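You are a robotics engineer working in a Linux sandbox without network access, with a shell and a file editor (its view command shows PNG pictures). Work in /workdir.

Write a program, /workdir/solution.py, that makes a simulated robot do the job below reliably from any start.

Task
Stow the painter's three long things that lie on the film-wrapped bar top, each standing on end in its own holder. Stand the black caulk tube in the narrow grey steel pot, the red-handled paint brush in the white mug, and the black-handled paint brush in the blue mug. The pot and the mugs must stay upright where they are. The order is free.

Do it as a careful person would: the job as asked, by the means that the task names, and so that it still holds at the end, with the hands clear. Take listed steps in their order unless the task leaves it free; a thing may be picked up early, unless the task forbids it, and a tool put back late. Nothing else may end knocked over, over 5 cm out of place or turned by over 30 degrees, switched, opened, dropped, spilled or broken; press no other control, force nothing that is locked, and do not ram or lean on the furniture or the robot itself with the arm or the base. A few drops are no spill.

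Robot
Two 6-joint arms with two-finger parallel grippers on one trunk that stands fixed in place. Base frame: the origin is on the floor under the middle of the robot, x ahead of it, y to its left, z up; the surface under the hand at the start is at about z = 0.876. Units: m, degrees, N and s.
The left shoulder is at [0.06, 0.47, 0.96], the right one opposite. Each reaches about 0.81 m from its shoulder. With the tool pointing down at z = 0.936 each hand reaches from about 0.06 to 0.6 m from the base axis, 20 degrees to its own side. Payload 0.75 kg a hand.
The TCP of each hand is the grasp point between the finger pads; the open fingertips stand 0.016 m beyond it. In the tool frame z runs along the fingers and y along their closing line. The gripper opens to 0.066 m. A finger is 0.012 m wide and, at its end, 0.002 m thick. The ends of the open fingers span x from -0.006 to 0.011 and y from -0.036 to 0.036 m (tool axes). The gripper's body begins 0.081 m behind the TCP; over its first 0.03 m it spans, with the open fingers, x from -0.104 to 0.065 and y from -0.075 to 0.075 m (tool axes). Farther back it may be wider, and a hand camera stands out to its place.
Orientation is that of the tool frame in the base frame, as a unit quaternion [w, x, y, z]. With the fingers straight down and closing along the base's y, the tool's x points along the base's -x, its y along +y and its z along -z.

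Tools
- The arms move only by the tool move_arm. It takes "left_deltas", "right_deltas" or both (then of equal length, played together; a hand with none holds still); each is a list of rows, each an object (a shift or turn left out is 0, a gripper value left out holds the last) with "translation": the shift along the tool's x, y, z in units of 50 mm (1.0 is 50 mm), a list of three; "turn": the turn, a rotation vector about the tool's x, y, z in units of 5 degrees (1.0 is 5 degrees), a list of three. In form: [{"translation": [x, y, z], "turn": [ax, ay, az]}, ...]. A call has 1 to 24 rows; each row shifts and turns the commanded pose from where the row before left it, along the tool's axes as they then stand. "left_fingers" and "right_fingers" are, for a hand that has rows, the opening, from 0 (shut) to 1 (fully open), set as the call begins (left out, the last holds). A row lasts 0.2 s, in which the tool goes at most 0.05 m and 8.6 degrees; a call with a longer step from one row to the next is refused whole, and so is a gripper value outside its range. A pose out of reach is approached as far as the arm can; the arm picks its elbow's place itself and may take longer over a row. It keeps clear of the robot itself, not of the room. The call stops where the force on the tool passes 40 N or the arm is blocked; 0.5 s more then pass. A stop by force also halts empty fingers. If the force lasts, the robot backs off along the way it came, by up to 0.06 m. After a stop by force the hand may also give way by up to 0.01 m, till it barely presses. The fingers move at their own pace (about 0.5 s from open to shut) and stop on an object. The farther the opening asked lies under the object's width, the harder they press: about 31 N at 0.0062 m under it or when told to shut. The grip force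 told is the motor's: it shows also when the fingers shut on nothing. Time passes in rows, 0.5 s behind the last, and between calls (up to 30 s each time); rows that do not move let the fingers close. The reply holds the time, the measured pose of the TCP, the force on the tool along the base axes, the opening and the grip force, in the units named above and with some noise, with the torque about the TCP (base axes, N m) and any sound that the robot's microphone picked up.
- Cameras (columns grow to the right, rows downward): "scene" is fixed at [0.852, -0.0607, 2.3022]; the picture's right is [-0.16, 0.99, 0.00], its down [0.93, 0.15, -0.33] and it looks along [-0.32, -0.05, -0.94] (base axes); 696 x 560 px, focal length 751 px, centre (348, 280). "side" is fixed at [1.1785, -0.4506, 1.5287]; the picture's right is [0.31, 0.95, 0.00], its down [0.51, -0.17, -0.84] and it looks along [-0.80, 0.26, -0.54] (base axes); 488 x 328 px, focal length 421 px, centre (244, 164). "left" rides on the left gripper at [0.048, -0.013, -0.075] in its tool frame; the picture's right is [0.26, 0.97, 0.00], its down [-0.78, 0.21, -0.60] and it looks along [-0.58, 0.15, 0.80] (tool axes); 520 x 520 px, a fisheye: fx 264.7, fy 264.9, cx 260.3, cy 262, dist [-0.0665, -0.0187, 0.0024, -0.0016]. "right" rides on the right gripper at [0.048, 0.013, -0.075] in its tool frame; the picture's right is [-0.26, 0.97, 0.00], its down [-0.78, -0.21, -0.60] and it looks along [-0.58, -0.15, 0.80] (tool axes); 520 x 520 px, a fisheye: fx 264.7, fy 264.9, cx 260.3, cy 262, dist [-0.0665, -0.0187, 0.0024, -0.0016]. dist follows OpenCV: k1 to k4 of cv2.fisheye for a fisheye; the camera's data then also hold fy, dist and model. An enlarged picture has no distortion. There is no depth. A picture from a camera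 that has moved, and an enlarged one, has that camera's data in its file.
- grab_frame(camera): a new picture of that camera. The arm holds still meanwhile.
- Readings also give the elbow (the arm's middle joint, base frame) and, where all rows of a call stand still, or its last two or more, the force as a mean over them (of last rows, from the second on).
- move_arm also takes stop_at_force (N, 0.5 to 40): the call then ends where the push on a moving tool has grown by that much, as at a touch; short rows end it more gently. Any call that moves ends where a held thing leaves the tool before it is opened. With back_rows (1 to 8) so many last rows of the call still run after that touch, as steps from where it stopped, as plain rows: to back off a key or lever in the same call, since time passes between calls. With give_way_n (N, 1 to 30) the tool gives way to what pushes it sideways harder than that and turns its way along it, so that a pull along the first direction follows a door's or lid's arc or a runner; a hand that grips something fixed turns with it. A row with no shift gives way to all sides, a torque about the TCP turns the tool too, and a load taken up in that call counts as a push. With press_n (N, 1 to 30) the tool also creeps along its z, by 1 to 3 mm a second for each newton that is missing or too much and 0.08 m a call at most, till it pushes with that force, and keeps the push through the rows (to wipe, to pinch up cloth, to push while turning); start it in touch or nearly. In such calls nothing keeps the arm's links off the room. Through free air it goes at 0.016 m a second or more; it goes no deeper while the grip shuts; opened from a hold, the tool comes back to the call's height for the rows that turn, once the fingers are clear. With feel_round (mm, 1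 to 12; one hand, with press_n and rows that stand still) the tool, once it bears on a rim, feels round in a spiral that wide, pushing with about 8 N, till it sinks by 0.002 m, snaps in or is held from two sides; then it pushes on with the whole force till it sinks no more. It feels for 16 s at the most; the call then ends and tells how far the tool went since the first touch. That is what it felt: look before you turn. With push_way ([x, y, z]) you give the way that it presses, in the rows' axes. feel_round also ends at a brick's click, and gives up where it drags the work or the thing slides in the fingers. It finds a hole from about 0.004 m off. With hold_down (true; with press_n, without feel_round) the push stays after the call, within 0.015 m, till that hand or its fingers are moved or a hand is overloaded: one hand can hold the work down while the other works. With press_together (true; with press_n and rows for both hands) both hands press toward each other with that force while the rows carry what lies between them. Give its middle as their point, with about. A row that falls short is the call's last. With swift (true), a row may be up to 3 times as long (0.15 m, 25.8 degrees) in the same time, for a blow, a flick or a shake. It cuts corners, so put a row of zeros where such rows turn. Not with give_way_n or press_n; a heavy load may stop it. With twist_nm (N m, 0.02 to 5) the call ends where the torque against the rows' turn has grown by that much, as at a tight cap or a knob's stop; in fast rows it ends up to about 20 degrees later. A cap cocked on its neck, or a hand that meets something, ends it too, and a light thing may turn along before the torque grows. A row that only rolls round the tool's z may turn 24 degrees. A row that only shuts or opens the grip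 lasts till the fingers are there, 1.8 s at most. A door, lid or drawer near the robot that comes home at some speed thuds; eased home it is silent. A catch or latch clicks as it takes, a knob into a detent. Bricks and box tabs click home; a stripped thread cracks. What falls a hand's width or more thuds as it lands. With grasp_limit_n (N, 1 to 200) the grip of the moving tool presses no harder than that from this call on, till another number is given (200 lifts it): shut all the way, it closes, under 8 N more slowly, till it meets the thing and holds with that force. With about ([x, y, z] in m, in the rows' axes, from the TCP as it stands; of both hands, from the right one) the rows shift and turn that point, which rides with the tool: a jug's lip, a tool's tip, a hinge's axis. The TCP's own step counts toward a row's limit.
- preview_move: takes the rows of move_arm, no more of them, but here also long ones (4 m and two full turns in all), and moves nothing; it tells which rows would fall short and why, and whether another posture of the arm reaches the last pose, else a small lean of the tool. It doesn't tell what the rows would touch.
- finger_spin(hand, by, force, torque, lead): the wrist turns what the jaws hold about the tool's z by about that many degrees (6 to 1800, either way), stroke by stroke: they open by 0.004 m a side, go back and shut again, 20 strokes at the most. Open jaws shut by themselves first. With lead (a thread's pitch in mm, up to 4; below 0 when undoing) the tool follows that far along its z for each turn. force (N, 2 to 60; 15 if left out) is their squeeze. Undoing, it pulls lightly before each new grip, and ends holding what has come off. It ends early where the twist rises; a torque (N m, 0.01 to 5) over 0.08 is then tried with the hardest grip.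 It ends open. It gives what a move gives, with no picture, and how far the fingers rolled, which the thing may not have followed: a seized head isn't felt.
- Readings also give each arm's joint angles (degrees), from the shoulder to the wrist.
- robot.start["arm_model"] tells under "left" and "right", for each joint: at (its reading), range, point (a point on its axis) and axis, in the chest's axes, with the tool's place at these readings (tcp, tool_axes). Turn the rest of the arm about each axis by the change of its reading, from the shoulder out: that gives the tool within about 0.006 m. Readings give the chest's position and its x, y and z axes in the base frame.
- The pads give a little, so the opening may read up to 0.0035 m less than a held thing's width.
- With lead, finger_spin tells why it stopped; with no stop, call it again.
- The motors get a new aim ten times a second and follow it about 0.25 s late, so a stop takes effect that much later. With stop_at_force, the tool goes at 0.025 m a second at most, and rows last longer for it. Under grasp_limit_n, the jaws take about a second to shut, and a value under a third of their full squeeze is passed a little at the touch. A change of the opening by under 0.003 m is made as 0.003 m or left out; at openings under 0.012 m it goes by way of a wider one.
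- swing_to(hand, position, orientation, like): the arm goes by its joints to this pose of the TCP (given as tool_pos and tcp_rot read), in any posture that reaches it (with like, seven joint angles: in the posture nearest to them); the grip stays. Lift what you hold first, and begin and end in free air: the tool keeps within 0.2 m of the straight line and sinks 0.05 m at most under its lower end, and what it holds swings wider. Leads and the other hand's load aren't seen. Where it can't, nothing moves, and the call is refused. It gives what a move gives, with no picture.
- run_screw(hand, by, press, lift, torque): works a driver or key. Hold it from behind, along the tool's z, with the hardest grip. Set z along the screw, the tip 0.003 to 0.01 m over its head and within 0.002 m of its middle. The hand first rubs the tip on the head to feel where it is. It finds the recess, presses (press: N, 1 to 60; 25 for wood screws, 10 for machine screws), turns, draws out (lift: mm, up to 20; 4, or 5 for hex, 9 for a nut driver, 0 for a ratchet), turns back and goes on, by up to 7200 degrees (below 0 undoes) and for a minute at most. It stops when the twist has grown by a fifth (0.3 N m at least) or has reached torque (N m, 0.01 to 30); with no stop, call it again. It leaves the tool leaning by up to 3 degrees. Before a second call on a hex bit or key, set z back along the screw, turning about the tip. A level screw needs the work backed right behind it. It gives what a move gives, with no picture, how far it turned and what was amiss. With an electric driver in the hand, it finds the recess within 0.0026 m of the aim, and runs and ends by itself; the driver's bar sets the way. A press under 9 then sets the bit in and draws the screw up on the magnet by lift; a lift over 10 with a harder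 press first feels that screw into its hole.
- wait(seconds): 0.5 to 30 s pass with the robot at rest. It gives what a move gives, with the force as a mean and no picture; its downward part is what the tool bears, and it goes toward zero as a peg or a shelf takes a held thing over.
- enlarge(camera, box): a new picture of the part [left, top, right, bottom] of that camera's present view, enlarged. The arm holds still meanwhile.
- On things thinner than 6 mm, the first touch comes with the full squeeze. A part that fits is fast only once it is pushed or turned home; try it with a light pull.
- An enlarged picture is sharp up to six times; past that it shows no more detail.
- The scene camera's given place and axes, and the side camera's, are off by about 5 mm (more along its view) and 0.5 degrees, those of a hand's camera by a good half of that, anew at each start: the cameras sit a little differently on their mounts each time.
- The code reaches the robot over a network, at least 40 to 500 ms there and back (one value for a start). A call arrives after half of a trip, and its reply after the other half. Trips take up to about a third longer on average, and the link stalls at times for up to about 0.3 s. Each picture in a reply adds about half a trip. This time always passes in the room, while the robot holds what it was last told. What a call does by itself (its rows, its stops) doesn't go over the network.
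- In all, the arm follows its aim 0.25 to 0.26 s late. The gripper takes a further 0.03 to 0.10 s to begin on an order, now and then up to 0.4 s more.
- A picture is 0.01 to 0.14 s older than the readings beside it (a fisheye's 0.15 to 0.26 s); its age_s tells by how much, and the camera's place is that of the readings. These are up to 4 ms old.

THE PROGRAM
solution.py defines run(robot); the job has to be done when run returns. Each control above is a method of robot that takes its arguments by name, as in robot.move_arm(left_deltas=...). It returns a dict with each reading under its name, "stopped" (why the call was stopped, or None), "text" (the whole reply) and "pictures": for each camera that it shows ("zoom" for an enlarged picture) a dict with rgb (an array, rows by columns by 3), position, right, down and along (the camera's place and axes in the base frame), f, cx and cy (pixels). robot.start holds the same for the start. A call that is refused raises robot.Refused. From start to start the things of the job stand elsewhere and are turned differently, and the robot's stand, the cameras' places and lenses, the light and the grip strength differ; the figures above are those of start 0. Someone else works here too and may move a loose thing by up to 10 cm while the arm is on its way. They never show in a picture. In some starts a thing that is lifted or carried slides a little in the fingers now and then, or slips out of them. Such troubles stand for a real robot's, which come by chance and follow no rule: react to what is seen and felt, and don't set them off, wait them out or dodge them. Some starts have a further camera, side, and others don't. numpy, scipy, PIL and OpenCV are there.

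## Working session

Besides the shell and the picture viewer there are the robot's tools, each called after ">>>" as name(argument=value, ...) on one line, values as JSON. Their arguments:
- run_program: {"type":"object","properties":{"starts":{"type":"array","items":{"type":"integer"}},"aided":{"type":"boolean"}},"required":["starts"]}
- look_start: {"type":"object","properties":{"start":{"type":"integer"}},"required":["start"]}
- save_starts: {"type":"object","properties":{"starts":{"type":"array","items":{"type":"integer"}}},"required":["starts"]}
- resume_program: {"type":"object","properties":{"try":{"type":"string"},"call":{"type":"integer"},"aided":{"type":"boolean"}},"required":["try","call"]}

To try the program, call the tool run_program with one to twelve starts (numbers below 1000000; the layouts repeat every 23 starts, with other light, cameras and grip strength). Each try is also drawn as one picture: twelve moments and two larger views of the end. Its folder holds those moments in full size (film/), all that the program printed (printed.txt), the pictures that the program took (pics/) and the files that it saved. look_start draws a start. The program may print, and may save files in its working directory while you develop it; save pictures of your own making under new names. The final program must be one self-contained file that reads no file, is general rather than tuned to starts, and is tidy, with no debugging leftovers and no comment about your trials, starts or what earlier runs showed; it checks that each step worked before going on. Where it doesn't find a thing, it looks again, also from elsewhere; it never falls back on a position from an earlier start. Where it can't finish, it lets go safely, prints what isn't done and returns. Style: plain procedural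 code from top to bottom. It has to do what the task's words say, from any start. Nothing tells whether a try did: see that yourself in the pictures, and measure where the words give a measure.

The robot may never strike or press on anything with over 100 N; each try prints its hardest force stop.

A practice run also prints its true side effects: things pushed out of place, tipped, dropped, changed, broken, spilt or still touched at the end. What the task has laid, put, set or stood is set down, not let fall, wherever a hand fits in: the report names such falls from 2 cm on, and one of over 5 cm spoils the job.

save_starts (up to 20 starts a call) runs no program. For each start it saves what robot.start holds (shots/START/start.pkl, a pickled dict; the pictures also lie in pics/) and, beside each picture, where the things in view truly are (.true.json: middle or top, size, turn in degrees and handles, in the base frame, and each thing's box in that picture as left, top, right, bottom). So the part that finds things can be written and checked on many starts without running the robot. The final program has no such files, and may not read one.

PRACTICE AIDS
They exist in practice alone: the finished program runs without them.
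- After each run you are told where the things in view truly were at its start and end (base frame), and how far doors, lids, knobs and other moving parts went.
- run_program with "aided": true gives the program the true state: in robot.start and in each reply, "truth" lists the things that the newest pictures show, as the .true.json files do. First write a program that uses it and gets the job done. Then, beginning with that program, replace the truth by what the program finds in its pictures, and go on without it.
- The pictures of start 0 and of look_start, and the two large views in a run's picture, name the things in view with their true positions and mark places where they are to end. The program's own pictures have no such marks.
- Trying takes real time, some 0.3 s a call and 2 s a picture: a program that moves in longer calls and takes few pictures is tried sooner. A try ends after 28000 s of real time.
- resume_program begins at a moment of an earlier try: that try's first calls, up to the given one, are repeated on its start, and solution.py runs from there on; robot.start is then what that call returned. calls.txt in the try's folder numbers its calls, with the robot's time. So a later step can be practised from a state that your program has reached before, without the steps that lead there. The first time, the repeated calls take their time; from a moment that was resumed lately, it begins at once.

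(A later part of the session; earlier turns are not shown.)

```bash
cd /workdir; ls -la . work runs; cat work/main.py
```

```text
.:
total 36
drwxr-xr-x  7 agent agent 4096 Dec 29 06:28 .
drwxr-xr-x 22 root  root  4096 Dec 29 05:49 ..
drwxr-xr-x  2 agent agent 4096 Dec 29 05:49 pics
drwxr-xr-x  4 agent agent 4096 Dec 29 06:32 runs
drwxr-xr-x 42 agent agent 4096 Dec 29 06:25 shots
-rw-r--r--  1 agent agent 4572 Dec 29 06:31 solution.py
drwxr-xr-x  3 agent agent 4096 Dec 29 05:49 start0
drwxr-xr-x  2 agent agent 4096 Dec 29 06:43 work

runs:
total 16
drwxr-xr-x 4 agent agent 4096 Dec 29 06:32 .
drwxr-xr-x 7 agent agent 4096 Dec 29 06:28 ..
drwxr-xr-x 4 agent agent 4096 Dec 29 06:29 003_start0
drwxr-xr-x 4 agent agent 4096 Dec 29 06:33 004_start0

work:
total 23596
drwxr-xr-x 2 agent agent    4096 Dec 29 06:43 .
drwxr-xr-x 7 agent agent    4096 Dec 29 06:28 ..
-rw-r--r-- 1 agent agent 2428626 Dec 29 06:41 a.png
-rw-r--r-- 1 agent agent 1329071 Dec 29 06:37 b.png
-rw-r--r-- 1 agent agent 3567009 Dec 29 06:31 c.png
-rw-r--r-- 1 agent agent    1712 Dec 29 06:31 common.py
-rw-r--r-- 1 agent agent    3125 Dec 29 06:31 kin.py
-rw-r--r-- 1 agent agent 4068654 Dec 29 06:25 m0.png
-rw-r--r-- 1 agent agent 4055445 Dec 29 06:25 m1.png
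-rw-r--r-- 1 agent agent 4398055 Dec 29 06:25 m2.png
-rw-r--r-- 1 agent agent 4210039 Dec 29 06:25 m3.png
-rw-r--r-- 1 agent agent   18151 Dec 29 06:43 main.py
-rw-r--r-- 1 agent agent     669 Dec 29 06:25 montage.py
-rw-r--r-- 1 agent agent    2802 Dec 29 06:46 o1.txt
-rw-r--r-- 1 agent agent    2802 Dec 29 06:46 o2.txt
-rw-r--r-- 1 agent agent    1037 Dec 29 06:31 t1.py
-rw-r--r-- 1 agent agent    1666 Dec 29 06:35 t2.py
-rw-r--r-- 1 agent agent    1758 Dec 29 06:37 t3.py
-rw-r--r-- 1 agent agent    1608 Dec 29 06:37 t4.py
-rw-r--r-- 1 agent agent    1972 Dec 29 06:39 t5.py
-rw-r--r-- 1 agent agent    1542 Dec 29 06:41 t6.py
-rw-r--r-- 1 agent agent    1303 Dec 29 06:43 t7.py
-rw-r--r-- 1 agent agent     727 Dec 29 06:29 tile.py
-rw-r--r-- 1 agent agent   10304 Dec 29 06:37 vis.py
"""Stand the caulk tube and the two paint brushes on end in their holders.

The scene camera finds things and holders. A thing is gripped across its middle with the hand's
camera on the side of its upper end, so that, once it is upright, that camera looks down along
it into the holder. Gripping and inserting are steered by that camera.

Poses are 4 x 4 matrices. A thing's own frame has its origin at the end it will stand on, z along
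its length, y across its width and x through its thickness. Lengths are in metres.
"""
import itertools

import cv2
import numpy as np
from scipy.spatial.transform import Rotation

EX, EY, EZ = np.eye(3)
inv = np.linalg.inv

# ---------------------------------------------------------------- the job

TOP = 0.876
HOME = {'tube': 'pot', 'black': 'blue', 'red': 'white'}
NAME = {'tube': 'caulk tube', 'black': 'black-handled brush', 'red': 'red-handled brush',
        'pot': 'steel pot', 'blue': 'blue mug', 'white': 'white mug'}
LENGTH = {'tube': 0.280, 'black': 0.222, 'red': 0.222, 'pot': 0.100, 'blue': 0.095, 'white': 0.095, 'broom': 0.45}
RADIUS = {'tube': 0.0235, 'black': 0.019, 'red': 0.019, 'pot': 0.030, 'blue': 0.039, 'white': 0.039, 'broom': 0.014}
BORE = {'pot': 0.0273, 'blue': 0.0355, 'white': 0.0355}
FLOOR = {'pot': 0.004, 'blue': 0.007, 'white': 0.007}
# Height of a lying thing's axis, where along it the fingers go, and how far beyond the TCP it then lies.
LEVEL = {'tube': TOP + 0.027, 'black': TOP + 0.016, 'red': TOP + 0.016}
GRIP_AT = {'tube': 0.130, 'black': 0.149, 'red': 0.149}
GRIP_DEPTH = {'tube': -0.002, 'black': 0.009, 'red': 0.009}
# The point on its axis by which a thing is placed: grip point, rim, or lower end of the broom's grip.
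KEY = {**GRIP_AT, **{holder: LENGTH[holder] for holder in BORE}, 'broom': 0.12}
# A brush handle's corners: place along it, half width, half thickness.
HANDLE = np.array([[0, 0.0065, 0.005], [0.061, 0.0115, 0.0065], [0.109, 0.0083, 0.0065], [0.135, 0.018, 0.007]])

# ---------------------------------------------------------------- the robot

SIDE = {'left': -1, 'right': 1}
UPPER_ARM, FOREARM, WRIST, ELBOW_OFFSET = 0.3059, 0.300, 0.1997, np.radians(11.31)
# Joint ranges used; the wrist stays bent one way, clear of its singular straight posture.
LOW = np.radians([-100, -50, 18, -173, 14, -173])
HIGH = np.radians([100, 69, 165, 173, 125, 173])
# Balls (x, y, z, radius in the tool frame) that cover half of the open hand.
HALF_HAND = np.array([[0.002, 0.036, 0.008, 0.008], [0.004, 0.042, -0.02, 0.014], [0.008, 0.047, -0.052, 0.024],
                      [0, 0.055, -0.093, 0.03], [0, 0.02, -0.093, 0.033], [0.053, 0.013, -0.083, 0.013]])
HAND = np.vstack([HALF_HAND, HALF_HAND * [1, -1, 1, 1],
                  [[-0.078, 0, -0.107, 0.034], [0, 0, -0.14, 0.035], [0, 0, -0.2, 0.042]]])
# Corners of a finger (y from its pad) and of the rail, which hide part of the hand camera's view.
FINGER = np.array([[-0.004, 0, 0.017], [0.008, 0, 0.017], [0.008, 0.004, 0.017], [-0.016, 0, -0.075],
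                   [0.024, 0, -0.055], [0.032, 0.015, -0.05], [0.032, 0.025, -0.055], [-0.016, 0.03, -0.075]])
RAIL = np.array(list(itertools.product((-0.03, 0.01), (-0.08, 0.08), (-0.066, -0.085))))


class Setback(Exception):
    """A step did not work out."""


# ---------------------------------------------------------------- poses

def unit(v):
    return v / np.maximum(np.linalg.norm(v, axis=-1, keepdims=True), 1e-12)


def frame(axes=np.eye(3), origin=(0, 0, 0)):
    T = np.eye(4)
    T[:3, :3], T[:3, 3] = axes, origin
    return T


def shift(vector):
    return frame(origin=vector)


def turn(vector, about=np.zeros(3)):
    R = Rotation.from_rotvec(vector).as_matrix()
    return frame(R, about - R @ about)


def place(T, points):
    return points @ T[:3, :3].T + T[:3, 3]


def turn_between(a, b):
    """The rotation vector that takes direction a to direction b."""
    axis = np.cross(a, b)
    return unit(axis) * np.arctan2(np.linalg.norm(axis), a @ b)


def key_point(kind, pose):
    return place(pose, KEY[kind] * EZ)


def posed(kind, point, axis, face=EZ):
    """The pose with the key point at point, z along axis and x toward face."""
    y = unit(np.cross(axis, face))
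    return frame(np.stack([np.cross(y, axis), y, axis], -1), point - KEY[kind] * axis)


def heading(angle):
    return np.array([np.cos(angle), np.sin(angle), 0])


# ---------------------------------------------------------------- seeing

# The colour step expected across an edge, as weights on (brightness, redness, blueness).
DARK, PALE, GREY, RED = (-1.6, -1.0, 1.8), (1.0, -1.0, 2.6), (0, -2.0, 4.5), (0, 2.2, 0)
BRIGHTER, DARKER, YELLOWER, LESS_YELLOW = (2.2, 0, 0), (-2.2, 0, 0), (0.6, 0, -1.2), (-0.6, 0, 1.2)
# Lowest and highest (brightness, redness, blueness) of a colour, and the stretches of each thing that have it.
COLOUR = {'dark': ((0, -1, -0.25), (0.85, 0.2, 0.3)), 'pale': ((0.75, -1, -0.19), (2, 0.15, 0.2)),
          'red': ((0, 0.3, -2), (2, 2, 0)), 'yellow': ((0.5, -1, -2), (2, 0.35, -0.36)),
          'brown': ((0.5, 0, -0.6), (1.7, 0.35, -0.2)), 'blue': ((0, -2, 0.17), (2, 0.1, 3))}
STRETCHES = {'tube': ((0.02, 0.17, 'dark'), (0.177, 0.181, 'yellow'), (0.2, 0.21, 'pale')),
             'black': ((0.02, 0.12, 'dark'), (0.14, 0.16, 'pale'), (0.175, 0.215, 'brown')),
             'red': ((0.02, 0.12, 'red'), (0.14, 0.16, 'pale'), (0.175, 0.215, 'brown')),
             'broom': ((0.01, 0.11, 'dark'), (0.13, 0.25, 'yellow'))}


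def project(view, points):
    d = points - view['position']
    x, y, z = d @ view['right'], d @ view['down'], d @ view['along']
    if 'dist' in view:
        r = np.maximum(np.hypot(x, y), 1e-9)
        angle = np.minimum(np.arctan2(r, z), 1.4)
        scale = angle * np.polyval(np.append(view['dist'][::-1], 1), angle ** 2) / r
    else:
        scale = 1 / np.maximum(z, 0.005)
    return np.stack([view['cx'] - 0.5 + view['f'] * x * scale,
                     view['cy'] - 0.5 + view.get('fy', view['f']) * y * scale], -1)


def sample(image, pixels):
    pixels = pixels.astype(np.float32)
    return cv2.remap(image, pixels[..., 0], pixels[..., 1], cv2.INTER_LINEAR)


def prepare(picture):
    """Add colour features (brightness relative to the wood) and a map of the usable pixels."""
    rgb = cv2.GaussianBlur(picture['rgb'].astype(np.float32), (0, 0), 0.7)
    light = rgb.mean(-1)
    red = (rgb[..., 0] - rgb[..., 1]) / (light + 15)
    blue = (rgb[..., 2] - (rgb[..., 0] + rgb[..., 1]) / 2) / (light + 15)
    wood = (blue < -0.15) & (blue > -0.5)
    level = np.median(light[wood]) if wood.mean() > 0.02 else 120
    clear = np.ones(light.shape, np.float32)
    if 'dist' in picture:
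        v, u = np.indices(light.shape)
        clear[np.hypot(u - picture['cx'], v - picture['cy']) > 0.48 * len(light)] = 0
    features = np.dstack([np.minimum(light / level, 1.8), red, blue]).astype(np.float32)
    return dict(picture, features=features, clear=clear)


def hiding(view, corners, margin=2):
    """The view without the part that a convex body with these corners covers."""
    t = np.linspace(0, 1, 5)[:, None, None, None]
    points = (corners[:, None] * t + corners[None] * (1 - t)).reshape(-1, 3)
    hull = cv2.convexHull(np.clip(project(view, points), -9000, 9000).astype(np.int32))
    clear = view['clear'].copy()
    cv2.fillConvexPoly(clear, hull, 0)
    cv2.polylines(clear, [hull], True, 0, 2 * margin)
    return dict(view, clear=clear)


def hiding_thing(view, kind, pose):
    """The view without the part that this thing covers."""
    if kind in ('red', 'black'):
        parts = [(0, 0.125, 0.007, 0.012), (0.125, LENGTH[kind], 0.008, 0.019)]
    else:
        parts = [(0, 0.212 if kind == 'tube' else LENGTH[kind], RADIUS[kind], RADIUS[kind])]
    ring = np.array([heading(a) for a in np.radians(np.arange(0, 360, 22.5))])
    for z0, z1, half_x, half_y in parts:
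        corners = np.vstack([ring * [half_x, half_y, 0] + z * EZ for z in (z0, z1)])
        view = hiding(view, place(pose, corners))
    return view


def straight(a, b, outward, step, count):
    t = (np.arange(count)[:, None] + 0.5) / count
    return [(np.array(a) * (1 - t) + np.array(b) * t, unit(np.subtract(b, a)), outward, step)]


def flanks(eye, z0, z1, r0, r1, step, count):
    """The two outlines of a cone about the z axis."""
    half = np.arccos(min((r0 + r1) / 2 / max(np.hypot(*eye[:2]), 1e-6), 1))
    sides = [heading(np.arctan2(eye[1], eye[0]) + a) for a in (-half, half)]
    return [straight(r0 * n + z0 * EZ, r1 * n + z1 * EZ, n, step, count)[0] for n in sides]


def arc(eye, z, r, near, outward, step, count):
    """The near or far part of a circle about the z axis; outward is (radial, axial)."""
    half = np.arccos(min(r / max(np.hypot(*eye[:2]), 1e-6), 1))
    spread = np.linspace(-0.85, 0.85, count)
    angles = np.arctan2(eye[1], eye[0]) + (spread * half if near else np.pi + spread * (np.pi - half))
    n = np.array([heading(a) for a in angles])
    return [(r * n + z * EZ, np.cross(EZ, n), outward[0] * n + outward[1] * EZ, step)]


def outline(kind, eye):
    """A thing's edges seen from eye, in its own frame: points, tangents, outward ways, colour steps."""
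    r, length = RADIUS[kind], LENGTH[kind]
    if kind in BORE:
        wall = PALE if kind == 'white' else GREY
        parts = arc(eye, length, r, False, (1, 1), wall, 16) + arc(eye, 0.002, r, True, (1, -1), wall, 8)
        parts += flanks(eye, 0.01, length, r, r, wall, 6) + arc(eye, length, BORE[kind], True, (-1, 0), BRIGHTER, 16)
        if kind == 'pot':
            parts += arc(eye, length, BORE[kind], False, (-1, 0), BRIGHTER, 12)
    elif kind == 'tube':
        parts = flanks(eye, 0.01, 0.172, r, r, DARK, 14) + flanks(eye, 0.225, 0.277, 0.0068, 0.0032, PALE, 3)
        parts += arc(eye, 0, r, eye[2] > 0, (1, -1), PALE, 7)
        for z, step in ((0.0065, BRIGHTER), (0.175, LESS_YELLOW), (0.1825, YELLOWER), (0.197, DARKER)):
            parts += arc(eye, z, r, True, (0, 1), step, 7)
    elif kind == 'broom':
        parts = flanks(eye, 0.005, 0.115, r, r, DARK, 10) + flanks(eye, 0.125, 0.3, 0.012, 0.012, YELLOWER, 12)
        parts += arc(eye, 0, r, eye[2] > 0, (1, -1), DARK, 5) + arc(eye, 0.12, r, True, (0, 1), LESS_YELLOW, 5)
    else:
        handle, face, parts = RED if kind == 'red' else DARK, np.sign(eye[0]), []
        for side in (-1, 1):
            x = -face if side * eye[1] > 0.015 else face
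            corners = [(x * (thick - 0.001), side * wide, z) for z, wide, thick in HANDLE]
            for a, b, count in zip(corners, corners[1:], (6, 5, 3)):
                parts += straight(a, b, side * EY, handle, count)
            parts += straight((x * 0.007, side * 0.0187, 0.138), (x * 0.007, side * 0.0187, 0.164), side * EY, PALE, 5)
        x = -face if eye[2] < 0 else face
        parts += straight((x * 0.004, -0.005, 0), (x * 0.004, 0.005, 0), -EZ, handle, 3)
        parts += straight((face * 0.008, -0.016, 0.166), (face * 0.008, 0.016, 0.166), EZ, GREY, 5)
        parts += straight((face * 0.0075, -0.015, 0.135), (face * 0.0075, 0.015, 0.135), EZ,
                          RED if kind == 'red' else DARKER, 5)
    return [np.vstack([np.broadcast_to(part[i], part[0].shape) for part in parts]) for i in range(4)]


def drawn(view, kind, pose, mapping):
    """The outline through a mapping to a plane: own points, mapped points, their normals, colour steps."""
    points, tangents, outward, steps = outline(kind, place(inv(pose), view['position']))
    at, ahead, aside = (mapping(place(pose, points + 1e-4 * d)) for d in (0, tangents, outward))
    normals = unit((ahead - at)[:, ::-1] * [1, -1])
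    return points, at, normals * np.sign(((aside - at) * normals).sum(-1, keepdims=True)), steps


def trace(view, kind, pose, span):
    """For each usable outline point, the best edge in the picture within span across it."""
    points, at, normals, steps = drawn(view, kind, pose, lambda X: project(view, X))
    scale = view['f'] / np.linalg.norm(place(pose, points) - view['position'], axis=-1)
    pitch = np.maximum(span * scale, 2.0) / 10
    t = np.arange(-10, 11)
    line = at[:, None] + (pitch[:, None] * t)[..., None] * normals[:, None]
    gap = (np.maximum(1.5, 2 * pitch)[:, None] * normals)[:, None]
    contrast = ((sample(view['features'], line - gap) - sample(view['features'], line + gap)) * steps[:, None]).sum(-1)
    usable = sample(view['clear'], line - gap) * sample(view['clear'], line + gap) > 0.99
    contrast = np.maximum(contrast, 0) * usable
    best = (np.tanh(contrast) * np.exp(-0.5 * (t / 9) ** 2)).argmax(1)
    peak = contrast * (np.abs(t - t[best, None]) <= np.maximum(3, 2 / pitch)[:, None])
    mass = np.maximum(peak - 0.6 * peak.max(1, keepdims=True), 0) + 1e-9
    offset = (mass * t).sum(1) / mass.sum(1) * pitch
    return {'points': points, 'found': at + offset[:, None] * normals, 'normals': normals, 'scale': scale,
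            'offset': offset, 'usable': usable[:, 10], 'strength': np.minimum(peak.max(1), 1) * usable[:, 10]}


def colour_share(view, points, colour):
    """The share of the visible points that have this colour, or None if none is visible."""
    pixels = project(view, points)[None]
    values = sample(view['features'], pixels)[sample(view['clear'], pixels) > 0.99]
    low, high = COLOUR[colour]
    return ((values > low) & (values < high)).all(-1).mean() if len(values) else None


def likeness(view, kind, pose):
    """From 0 to 1: how well the picture's edges and colours agree with this thing at this pose."""
    edge = trace(view, kind, pose, 0.002)
    hits = edge['strength'] * np.exp(-0.5 * (edge['offset'] / np.hypot(1.2, 0.0008 * edge['scale'])) ** 2)
    score = hits.sum() / max(edge['usable'].sum(), 0.4 * len(hits))
    if kind in BORE:
        shell = np.array([r * heading(a) + z * EZ for r, z in ((0.039, 0.03), (0.039, 0.07), (0.055, 0.08))
                          for a in np.radians(np.arange(0, 360, 6))])
        bluish = (colour_share(view, place(pose, shell), 'blue') or 0) > 0.015
        return score * (1 if bluish == (kind == 'blue') or kind == 'pot' else 0.6)
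    eye = place(inv(pose), view['position'])
    face = np.sign(eye[0]) * 0.007 * EX if kind in ('red', 'black') else RADIUS[kind] * unit(eye * [1, 1, 0])
    for z0, z1, colour in STRETCHES[kind]:
        points = np.array([face + z * EZ + aside * np.cross(EZ, unit(face))
                           for z in np.linspace(z0, z1, 8) for aside in (-0.004, 0, 0.004)])
        share = colour_share(view, place(pose, points), colour)
        score *= 0.85 if share is None else 0.5 + 0.5 * min(share / 0.7, 1)
    return score


def fit(view, kind, guess, freedom, spans=(0.012, 0.008, 0.005, 0.003, 0.002)):
    """Pull a pose onto the picture's edges. freedom: how far it may shift and turn along its own axes."""
    def moved(x):
        x = x * freedom
        return guess @ shift(x[:3]) @ turn(x[3:], KEY[kind] * EZ)

    def misfit(x):
        return ((project(view, place(moved(x), edge['points'])) - edge['found']) * edge['normals']).sum(-1) / noise

    x = np.zeros(6)
    for span in spans:
        edge = trace(view, kind, moved(x), span)
        noise = np.hypot(1.0, span * edge['scale'] / 4)
        for _ in range(3):
            r = misfit(x)
            J = np.stack([(misfit(x + 1e-3 * e) - r) / 1e-3 for e in np.eye(6)], -1)
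            weight = edge['strength'] ** 2 / (1 + r * r)
            x = x - np.linalg.solve(J.T * weight @ J + np.eye(6), J.T @ (weight * r) + x)
    return likeness(view, kind, moved(x)), moved(x)


def slide(view, kind, centre, half, poses, count, cell=0.004):
    """Slide the poses over a level window about centre. Returns the best places as (score, pose)."""
    n, pad, eye = np.ceil(np.array(half) / cell).astype(int), int(0.2 / cell), view['position']
    gx, gy = np.meshgrid(*[np.arange(-k - pad, k + pad + 1) * cell for k in n], indexing='ij')
    pixels = project(view, centre + np.stack([gx, gy, 0 * gx], -1))
    blur = 0.35 * cell * view['f'] / np.linalg.norm(centre - eye)
    plan = sample(cv2.GaussianBlur(view['features'], (0, 0), blur), pixels)
    plan[sample(view['clear'], pixels) < 0.99] = np.nan

    def onto_plan(X):
        return (eye + (X - eye) * (centre[2] - eye[2]) / np.minimum(X[:, 2:] - eye[2], -0.01) - centre)[:, :2] / cell

    def window(at):
        i, j = np.clip(np.rint(at).astype(int) + pad, 0, 2 * pad)
        return plan[i:i + 2 * n[0] + 1, j:j + 2 * n[1] + 1]

    scores = []
    for pose in poses:
        _, at, normals, steps = drawn(view, kind, pose, onto_plan)
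        contrast = np.array([(window(a - 0.9 * d) - window(a + 0.9 * d)) @ step
                             for a, d, step in zip(at, normals, steps.astype(np.float32))])
        seen = np.maximum(np.isfinite(contrast).sum(0), 0.6 * len(at))
        scores.append(np.nansum(np.clip(contrast, -0.5, 1), 0) / seen)
    scores, found = np.array(scores), []
    for _ in range(count):
        k, i, j = np.unravel_index(scores.argmax(), scores.shape)
        found.append((scores[k, i, j], shift([(i - n[0]) * cell, (j - n[1]) * cell, 0]) @ poses[k]))
        scores[:, max(i - 3, 0):i + 4, max(j - 3, 0):j + 4] = -1
    return found


def best_fit(view, kind, guesses, freedom):
    return max((fit(view, kind, guess, np.array(freedom)) for guess in guesses), key=lambda result: result[0])


def find_lying(view, kind, centre, half, angles, leeway):
    """A lying thing within a window. leeway: how well its height is known."""
    poses = [posed(kind, centre, heading(a)) for a in angles]
    guesses = [pose for _, pose in slide(view, kind, centre, half, poses, 8)]
    return best_fit(view, kind, guesses, (leeway, 0.02, 0.02, 0.1, 0.08, 0.03))


def find_holder(view, kind, centres, half, leeway):
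    """An upright holder whose rim lies within a window about one of the centres."""
    found = [hit for centre in centres
             for hit in slide(view, kind, centre, (half, half), [posed(kind, centre, EZ, EX)], 2, 0.003)]
    guesses = [pose for _, pose in sorted(found, key=lambda hit: -hit[0])[:5]]
    return best_fit(view, kind, guesses, (0.02, 0.02, leeway, 5 * leeway, 5 * leeway, 0))
```

```bash
cd /workdir; cat work/kin.py; cat work/common.py; cat work/t7.py; cat solution.py
```

```text
import numpy as np, cv2, pickle, time
from scipy.spatial.transform import Rotation as Rot
def rz(a):
    c,s=np.cos(a),np.sin(a); return np.array([[c,-s,0],[s,c,0],[0,0,1.]])
def ry(a):
    c,s=np.cos(a),np.sin(a); return np.array([[c,0,s],[0,1,0],[-s,0,c]])
def rx(a):
    c,s=np.cos(a),np.sin(a); return np.array([[1,0,0],[0,c,-s],[0,s,c]])
L1,L2,L3,OFF=0.3059,0.300,0.1997,np.radians(11.31)
LO=np.radians([-175,-104,14,-175,-105,-175]);HI=np.radians([175,70,178,175,126,175])
def SH(h): return np.array([0.06,0.47 if h=='left' else -0.47,0.96])
def fk(h,q):
    s=-1 if h=='left' else 1
    A=rz(s*q[0]); e=SH(h)+A@ry(q[1]+OFF)@[0,0,L1]; B=A@ry(q[1]+q[2]); w=e+B[:,2]*L2
    R=B@rz(s*q[3])@ry(q[4])@rz(s*q[5]); return w+R[:,2]*L3,R
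def ik(h,p,R):
    s=-1 if h=='left' else 1
    w=p-R[:,2]*L3-SH(h); d=np.linalg.norm(w)
    if d>L1+L2-1e-4: return []
    az=np.arctan2(w[1],w[0]); t=np.arctan2(np.hypot(w[0],w[1]),w[2])
    a=np.arccos((L1**2+d*d-L2**2)/(2*L1*d)); b=np.arccos((L2**2+d*d-L1**2)/(2*L2*d))
    q2=t-a-OFF; q4=t+b-q2
    M=(rz(az)@ry(t+b)).T@R
    out=[]
    for g in (1,-1):
        q6=g*np.arccos(np.clip(M[2,2],-1,1)); q5=np.arctan2(g*M[1,2],g*M[0,2]); q7=np.arctan2(g*M[2,1],-g*M[2,0])
        q=np.array([s*az,q2,q4,s*q5,q6,s*q7])
        if (q>LO).all() and (q<HI).all(): out.append(q)
    return out
def pose(r,h):
    w,x,y,z=r[h+'_tcp_rot']; return np.array(r[h+'_tool_pos']),Rot.from_quat([x,y,z,w]).as_matrix()
def joints(r,h): return np.radians(np.delete(r[h+'_joint angles'],2))
def rows_for(poses):
    rows=[]
    for (p0,R0),(p1,R1) in zip(poses,poses[1:]):
        rows.append({'translation':list(R0.T@(p1-p0)/0.05),'turn':list(np.degrees(Rot.from_matrix(R0.T@R1).as_rotvec())/5)})
    return rows
def line(a,b,step=0.03,ang=6):
    w=Rot.from_matrix(a[1].T@b[1]).as_rotvec()
    n=int(max(np.linalg.norm(b[0]-a[0])/step,np.degrees(np.linalg.norm(w))/ang))+1
    return [(a[0]+(b[0]-a[0])*k/n,a[1]@Rot.from_rotvec(w*k/n).as_matrix()) for k in range(n+1)]
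def jline(h,q0,q1,step=0.03,ang=6):
    n=1
    while True:
        P=[fk(h,q0+(q1-q0)*k/n) for k in range(n+1)]
        if all(np.linalg.norm(a[0]-b[0])<step and np.degrees(Rot.from_matrix(a[1].T@b[1]).magnitude())<ang for a,b in zip(P,P[1:])) and np.abs(q1-q0).max()/n<np.radians(8): return P
        n+=1
def play(robot,h,poses,**kw):
    rows=rows_for(poses)
    for k in range(0,len(rows),24):
        r=robot.move_arm(**{h+'_deltas':rows[k:k+24]},**kw)
        if r['stopped'] or 'reach' in r['text']: print('  !!',r['stopped'],[l for l in r['text'].split('\n') if 'reach' in l]); 
    return r
DOWN=np.diag([-1.,1,-1])
def err(r,h,p,R):
    a,A=pose(r,h); return np.round((a-p)*1000,1),np.round(np.degrees(Rot.from_matrix(A@R.T).as_rotvec()),1)
def pproj(p,X):
    d=np.array(X)-p['position']
    return p['cx']+p['f']*(d@p['right'])/(d@p['along']), p['cy']+p['f']*(d@p['down'])/(d@p['along'])
def zoom(robot,p,cam,X,r):
    u,v=pproj(p,X); h=r*p['f']/np.linalg.norm(np.array(X)-p['position'])
    H,W=p['rgb'].shape[:2]
    return robot.enlarge(camera=cam,box=[max(0,int(u-h)),max(0,int(v-h)),min(W,int(u+h)),min(H,int(v+h))])
import pickle, json, glob, numpy as np, cv2, os
def load(i): return pickle.load(open(f'/workdir/shots/{i}/start.pkl','rb'))
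def truth(i):
    th={}
    for f in glob.glob(f'/workdir/shots/{i}/pics/*.true.json'):
        for t in json.load(open(f))['things']: add(th,t)
    return th
def add(th,t):
    n=t['name']
    if 'top' in t:
        if n=='stick pot': th['pot']=t
        elif t['top'][2]>0.888: th['blue']=t
        else: th['white']=t
    elif n.startswith('latex'): th['tube']=t
    elif n.startswith('sash'): th['red']=t
    elif n.startswith('paint b'): th['black']=t
def loadpic(path):
    p=json.load(open(path[:-4]+'.json'))
    p={k:(np.array(v) if isinstance(v,list) else v) for k,v in p.items()}
    p['rgb']=cv2.imread(path)[...,::-1].copy(); return p
def ray(p,uv):
    uv=np.array(uv,float)
    x=(uv[...,0]-p['cx'])/p['f']; y=(uv[...,1]-p['cy'])/p.get('fy',p['f'])
    d=x[...,None]*p['right']+y[...,None]*p['down']+p['along']
    return d/np.linalg.norm(d,axis=-1,keepdims=True)
def proj(p,X):
    d=np.array(X,float)-p['position']
    x,y,z=d@p['right'],d@p['down'],d@p['along']
    if 'dist' in p:
        r=np.hypot(x,y); t=np.arctan2(r,z); k=p['dist']
        s=t*(1+k[0]*t**2+k[1]*t**4+k[2]*t**6+k[3]*t**8)/np.maximum(r,1e-9)
        return np.stack([p['cx']+p['f']*x*s,p['cy']+p['fy']*y*s],-1)
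    return np.stack([p['cx']+p['f']*x/z,p['cy']+p['f']*y/z],-1)
def tri(obs):
    A=np.zeros((3,3));b=np.zeros(3)
    for o,d in obs:
        M=np.eye(3)-np.outer(d,d);A+=M;b+=M@o
    X=np.linalg.solve(A,b)
    return X,[round(float(np.linalg.norm(np.cross(X-o,d))),4) for o,d in obs]
def onplane(p,uv,z):
    d=ray(p,uv); return p['position']+d*((z-p['position'][2])/d[...,2])[...,None]
from common import load, truth, loadpic
from main import *
import sys,time
def truepose(th,k):
    t=th[k]
    if k in BORE: return shift([*t['top'][:2],t['top'][2]-FLOOR[k]])
    ti=np.radians(t['tilt']); y=np.radians(t['yaw'])
    if k=='tube':
        a=np.array([-np.cos(y)*np.sin(ti),-np.sin(y)*np.sin(ti),np.cos(ti)]); c=0.14
    else: a=heading(y); c=0.111
    return posed(k,np.array(t['centre'])+(KEY[k]-c)*a,a)
if __name__=='__main__':
  cam=sys.argv[1]
  for i in range(int(sys.argv[2]),int(sys.argv[3])):
    th=truth(i); v=prepare(load(i)['pictures'][cam]); s=f'{i:2d} '; t=time.time()
    for k in ('blue','white','pot','tube','red','black'):
        def f(v):
            if k in BORE: return find_holder(v,k,[np.array([x,y,TOP+0.003+KEY[k]]) for x in np.arange(0.3,0.8,0.14) for y in np.arange(-0.63,0.64,0.14)],0.07,0.003)
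            return find_lying(v,k,np.array([0.52,0,LEVEL[k]]),(0.28,0.68),np.radians(np.arange(0,360,4)),0.003)
        sc,pose=f(v)
        p0=truepose(th,k) if k in th else pose
        e=np.linalg.norm((key_point(k,pose)-key_point(k,p0))[:2])+np.linalg.norm(pose[:3,2]-p0[:3,2])*0.05
        v=hiding_thing(v,k,pose)
        s2,_=f(v)
        s+=f"{k} {sc:.2f} {e*1000:3.0f}{'!' if e>0.035 else ' '}({s2:.2f})| "
    print(s,round(time.time()-t,1),flush=True)
import numpy as np, cv2, pickle, time
from scipy.spatial.transform import Rotation as Rot
def rz(a):
    c,s=np.cos(a),np.sin(a); return np.array([[c,-s,0],[s,c,0],[0,0,1.]])
def ry(a):
    c,s=np.cos(a),np.sin(a); return np.array([[c,0,s],[0,1,0],[-s,0,c]])
def rx(a):
    c,s=np.cos(a),np.sin(a); return np.array([[1,0,0],[0,c,-s],[0,s,c]])
L1,L2,L3,OFF=0.3059,0.300,0.1997,np.radians(11.31)
LO=np.radians([-175,-104,14,-175,-105,-175]);HI=np.radians([175,70,178,175,126,175])
def SH(h): return np.array([0.06,0.47 if h=='left' else -0.47,0.96])
def fk(h,q):
    s=-1 if h=='left' else 1
    A=rz(s*q[0]); e=SH(h)+A@ry(q[1]+OFF)@[0,0,L1]; B=A@ry(q[1]+q[2]); w=e+B[:,2]*L2
    R=B@rz(s*q[3])@ry(q[4])@rz(s*q[5]); return w+R[:,2]*L3,R
def ik(h,p,R):
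    s=-1 if h=='left' else 1
    w=p-R[:,2]*L3-SH(h); d=np.linalg.norm(w)
    if d>L1+L2-1e-4: return []
    az=np.arctan2(w[1],w[0]); t=np.arctan2(np.hypot(w[0],w[1]),w[2])
    a=np.arccos((L1**2+d*d-L2**2)/(2*L1*d)); b=np.arccos((L2**2+d*d-L1**2)/(2*L2*d))
    q2=t-a-OFF; q4=t+b-q2
    M=(rz(az)@ry(t+b)).T@R
    out=[]
    for g in (1,-1):
        q6=g*np.arccos(np.clip(M[2,2],-1,1)); q5=np.arctan2(g*M[1,2],g*M[0,2]); q7=np.arctan2(g*M[2,1],-g*M[2,0])
        q=np.array([s*az,q2,q4,s*q5,q6,s*q7])
        if (q>LO).all() and (q<HI).all(): out.append(q)
    return out
def pose(r,h):
    w,x,y,z=r[h+'_tcp_rot']; return np.array(r[h+'_tool_pos']),Rot.from_quat([x,y,z,w]).as_matrix()
def joints(r,h): return np.radians(np.delete(r[h+'_joint angles'],2))
def rows_for(poses):
    rows=[]
    for (p0,R0),(p1,R1) in zip(poses,poses[1:]):
        rows.append({'translation':list(R0.T@(p1-p0)/0.05),'turn':list(np.degrees(Rot.from_matrix(R0.T@R1).as_rotvec())/5)})
    return rows
def line(a,b,step=0.03,ang=6):
    w=Rot.from_matrix(a[1].T@b[1]).as_rotvec()
    n=int(max(np.linalg.norm(b[0]-a[0])/step,np.degrees(np.linalg.norm(w))/ang))+1
    return [(a[0]+(b[0]-a[0])*k/n,a[1]@Rot.from_rotvec(w*k/n).as_matrix()) for k in range(n+1)]
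def jline(h,q0,q1,step=0.03,ang=6):
    n=1
    while True:
        P=[fk(h,q0+(q1-q0)*k/n) for k in range(n+1)]
        if all(np.linalg.norm(a[0]-b[0])<step and np.degrees(Rot.from_matrix(a[1].T@b[1]).magnitude())<ang for a,b in zip(P,P[1:])) and np.abs(q1-q0).max()/n<np.radians(8): return P
        n+=1
def play(robot,h,poses,**kw):
    rows=rows_for(poses)
    for k in range(0,len(rows),24):
        r=robot.move_arm(**{h+'_deltas':rows[k:k+24]},**kw)
        if r['stopped'] or 'reach' in r['text']: print('  !!',r['stopped'],[l for l in r['text'].split('\n') if 'reach' in l]); 
    return r
DOWN=np.diag([-1.,1,-1])
def err(r,h,p,R):
    a,A=pose(r,h); return np.round((a-p)*1000,1),np.round(np.degrees(Rot.from_matrix(A@R.T).as_rotvec()),1)
def pproj(p,X):
    d=np.array(X)-p['position']
    return p['cx']+p['f']*(d@p['right'])/(d@p['along']), p['cy']+p['f']*(d@p['down'])/(d@p['along'])
def zoom(robot,p,cam,X,r):
    u,v=pproj(p,X); h=r*p['f']/np.linalg.norm(np.array(X)-p['position'])
    H,W=p['rgb'].shape[:2]
    return robot.enlarge(camera=cam,box=[max(0,int(u-h)),max(0,int(v-h)),min(W,int(u+h)),min(H,int(v+h))])
def run(robot):
    r=robot.start; S=r['pictures']
    for h in ('left','right'):
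        print(h,err(r,h,*fk(h,joints(r,h))), np.degrees(ik(h,*pose(r,h))).round(1))
    h='right'
    cmd=pose(r,h)
    tgt=(np.array([0.42,-0.33,1.08]),DOWN)
    r=play(robot,h,line(cmd,tgt)); print('err',err(r,h,*tgt),r['right_force'],r['time_s'])
    for i in range(3):
        r=play(robot,h,[tgt,tgt]); print('zero',err(r,h,*tgt),r['right_force'])
    for ax in range(3):
      for d in (0.002,)*4+(-0.002,)*4:
        t2=(tgt[0]+np.eye(3)[ax]*d,tgt[1]); r=play(robot,h,[tgt,t2]); tgt=t2; print('step',ax,d,err(r,h,*tgt),r['right_force'])
    for i in range(4):
        r=play(robot,h,line(pose(r,h),tgt)); print('servo',err(r,h,*tgt),r['right_force'])
    for R,p in ((ry(np.pi/2),[0.55,-0.4,1.12]),(ry(np.pi/2)@rz(np.pi/2),[0.55,-0.4,1.12]),(rz(-0.4)@ry(np.pi/2+0.26)@rz(np.pi),[0.55,-0.4,1.15])):
        p=np.array(p); qs=ik(h,p,R); q0=joints(r,h); q=min(qs,key=lambda q:np.abs(q-q0).sum())
        print('to',np.degrees(qs).round())
        r=play(robot,h,jline(h,q0,q)); print('err',err(r,h,p,R),r['right_joint angles'],r['right_force'],r['time_s'])
        for i in range(2):
            r=play(robot,h,line(pose(r,h),(p,R))); print('servo',err(r,h,p,R),r['right_force'])
        print('POSE',r['right_tool_pos'],r['right_tcp_rot'])
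        for cam in ('scene','side'): zoom(robot,S[cam],cam,p-R[:,2]*0.09,0.15)
        robot.grab_frame(camera='right')
```

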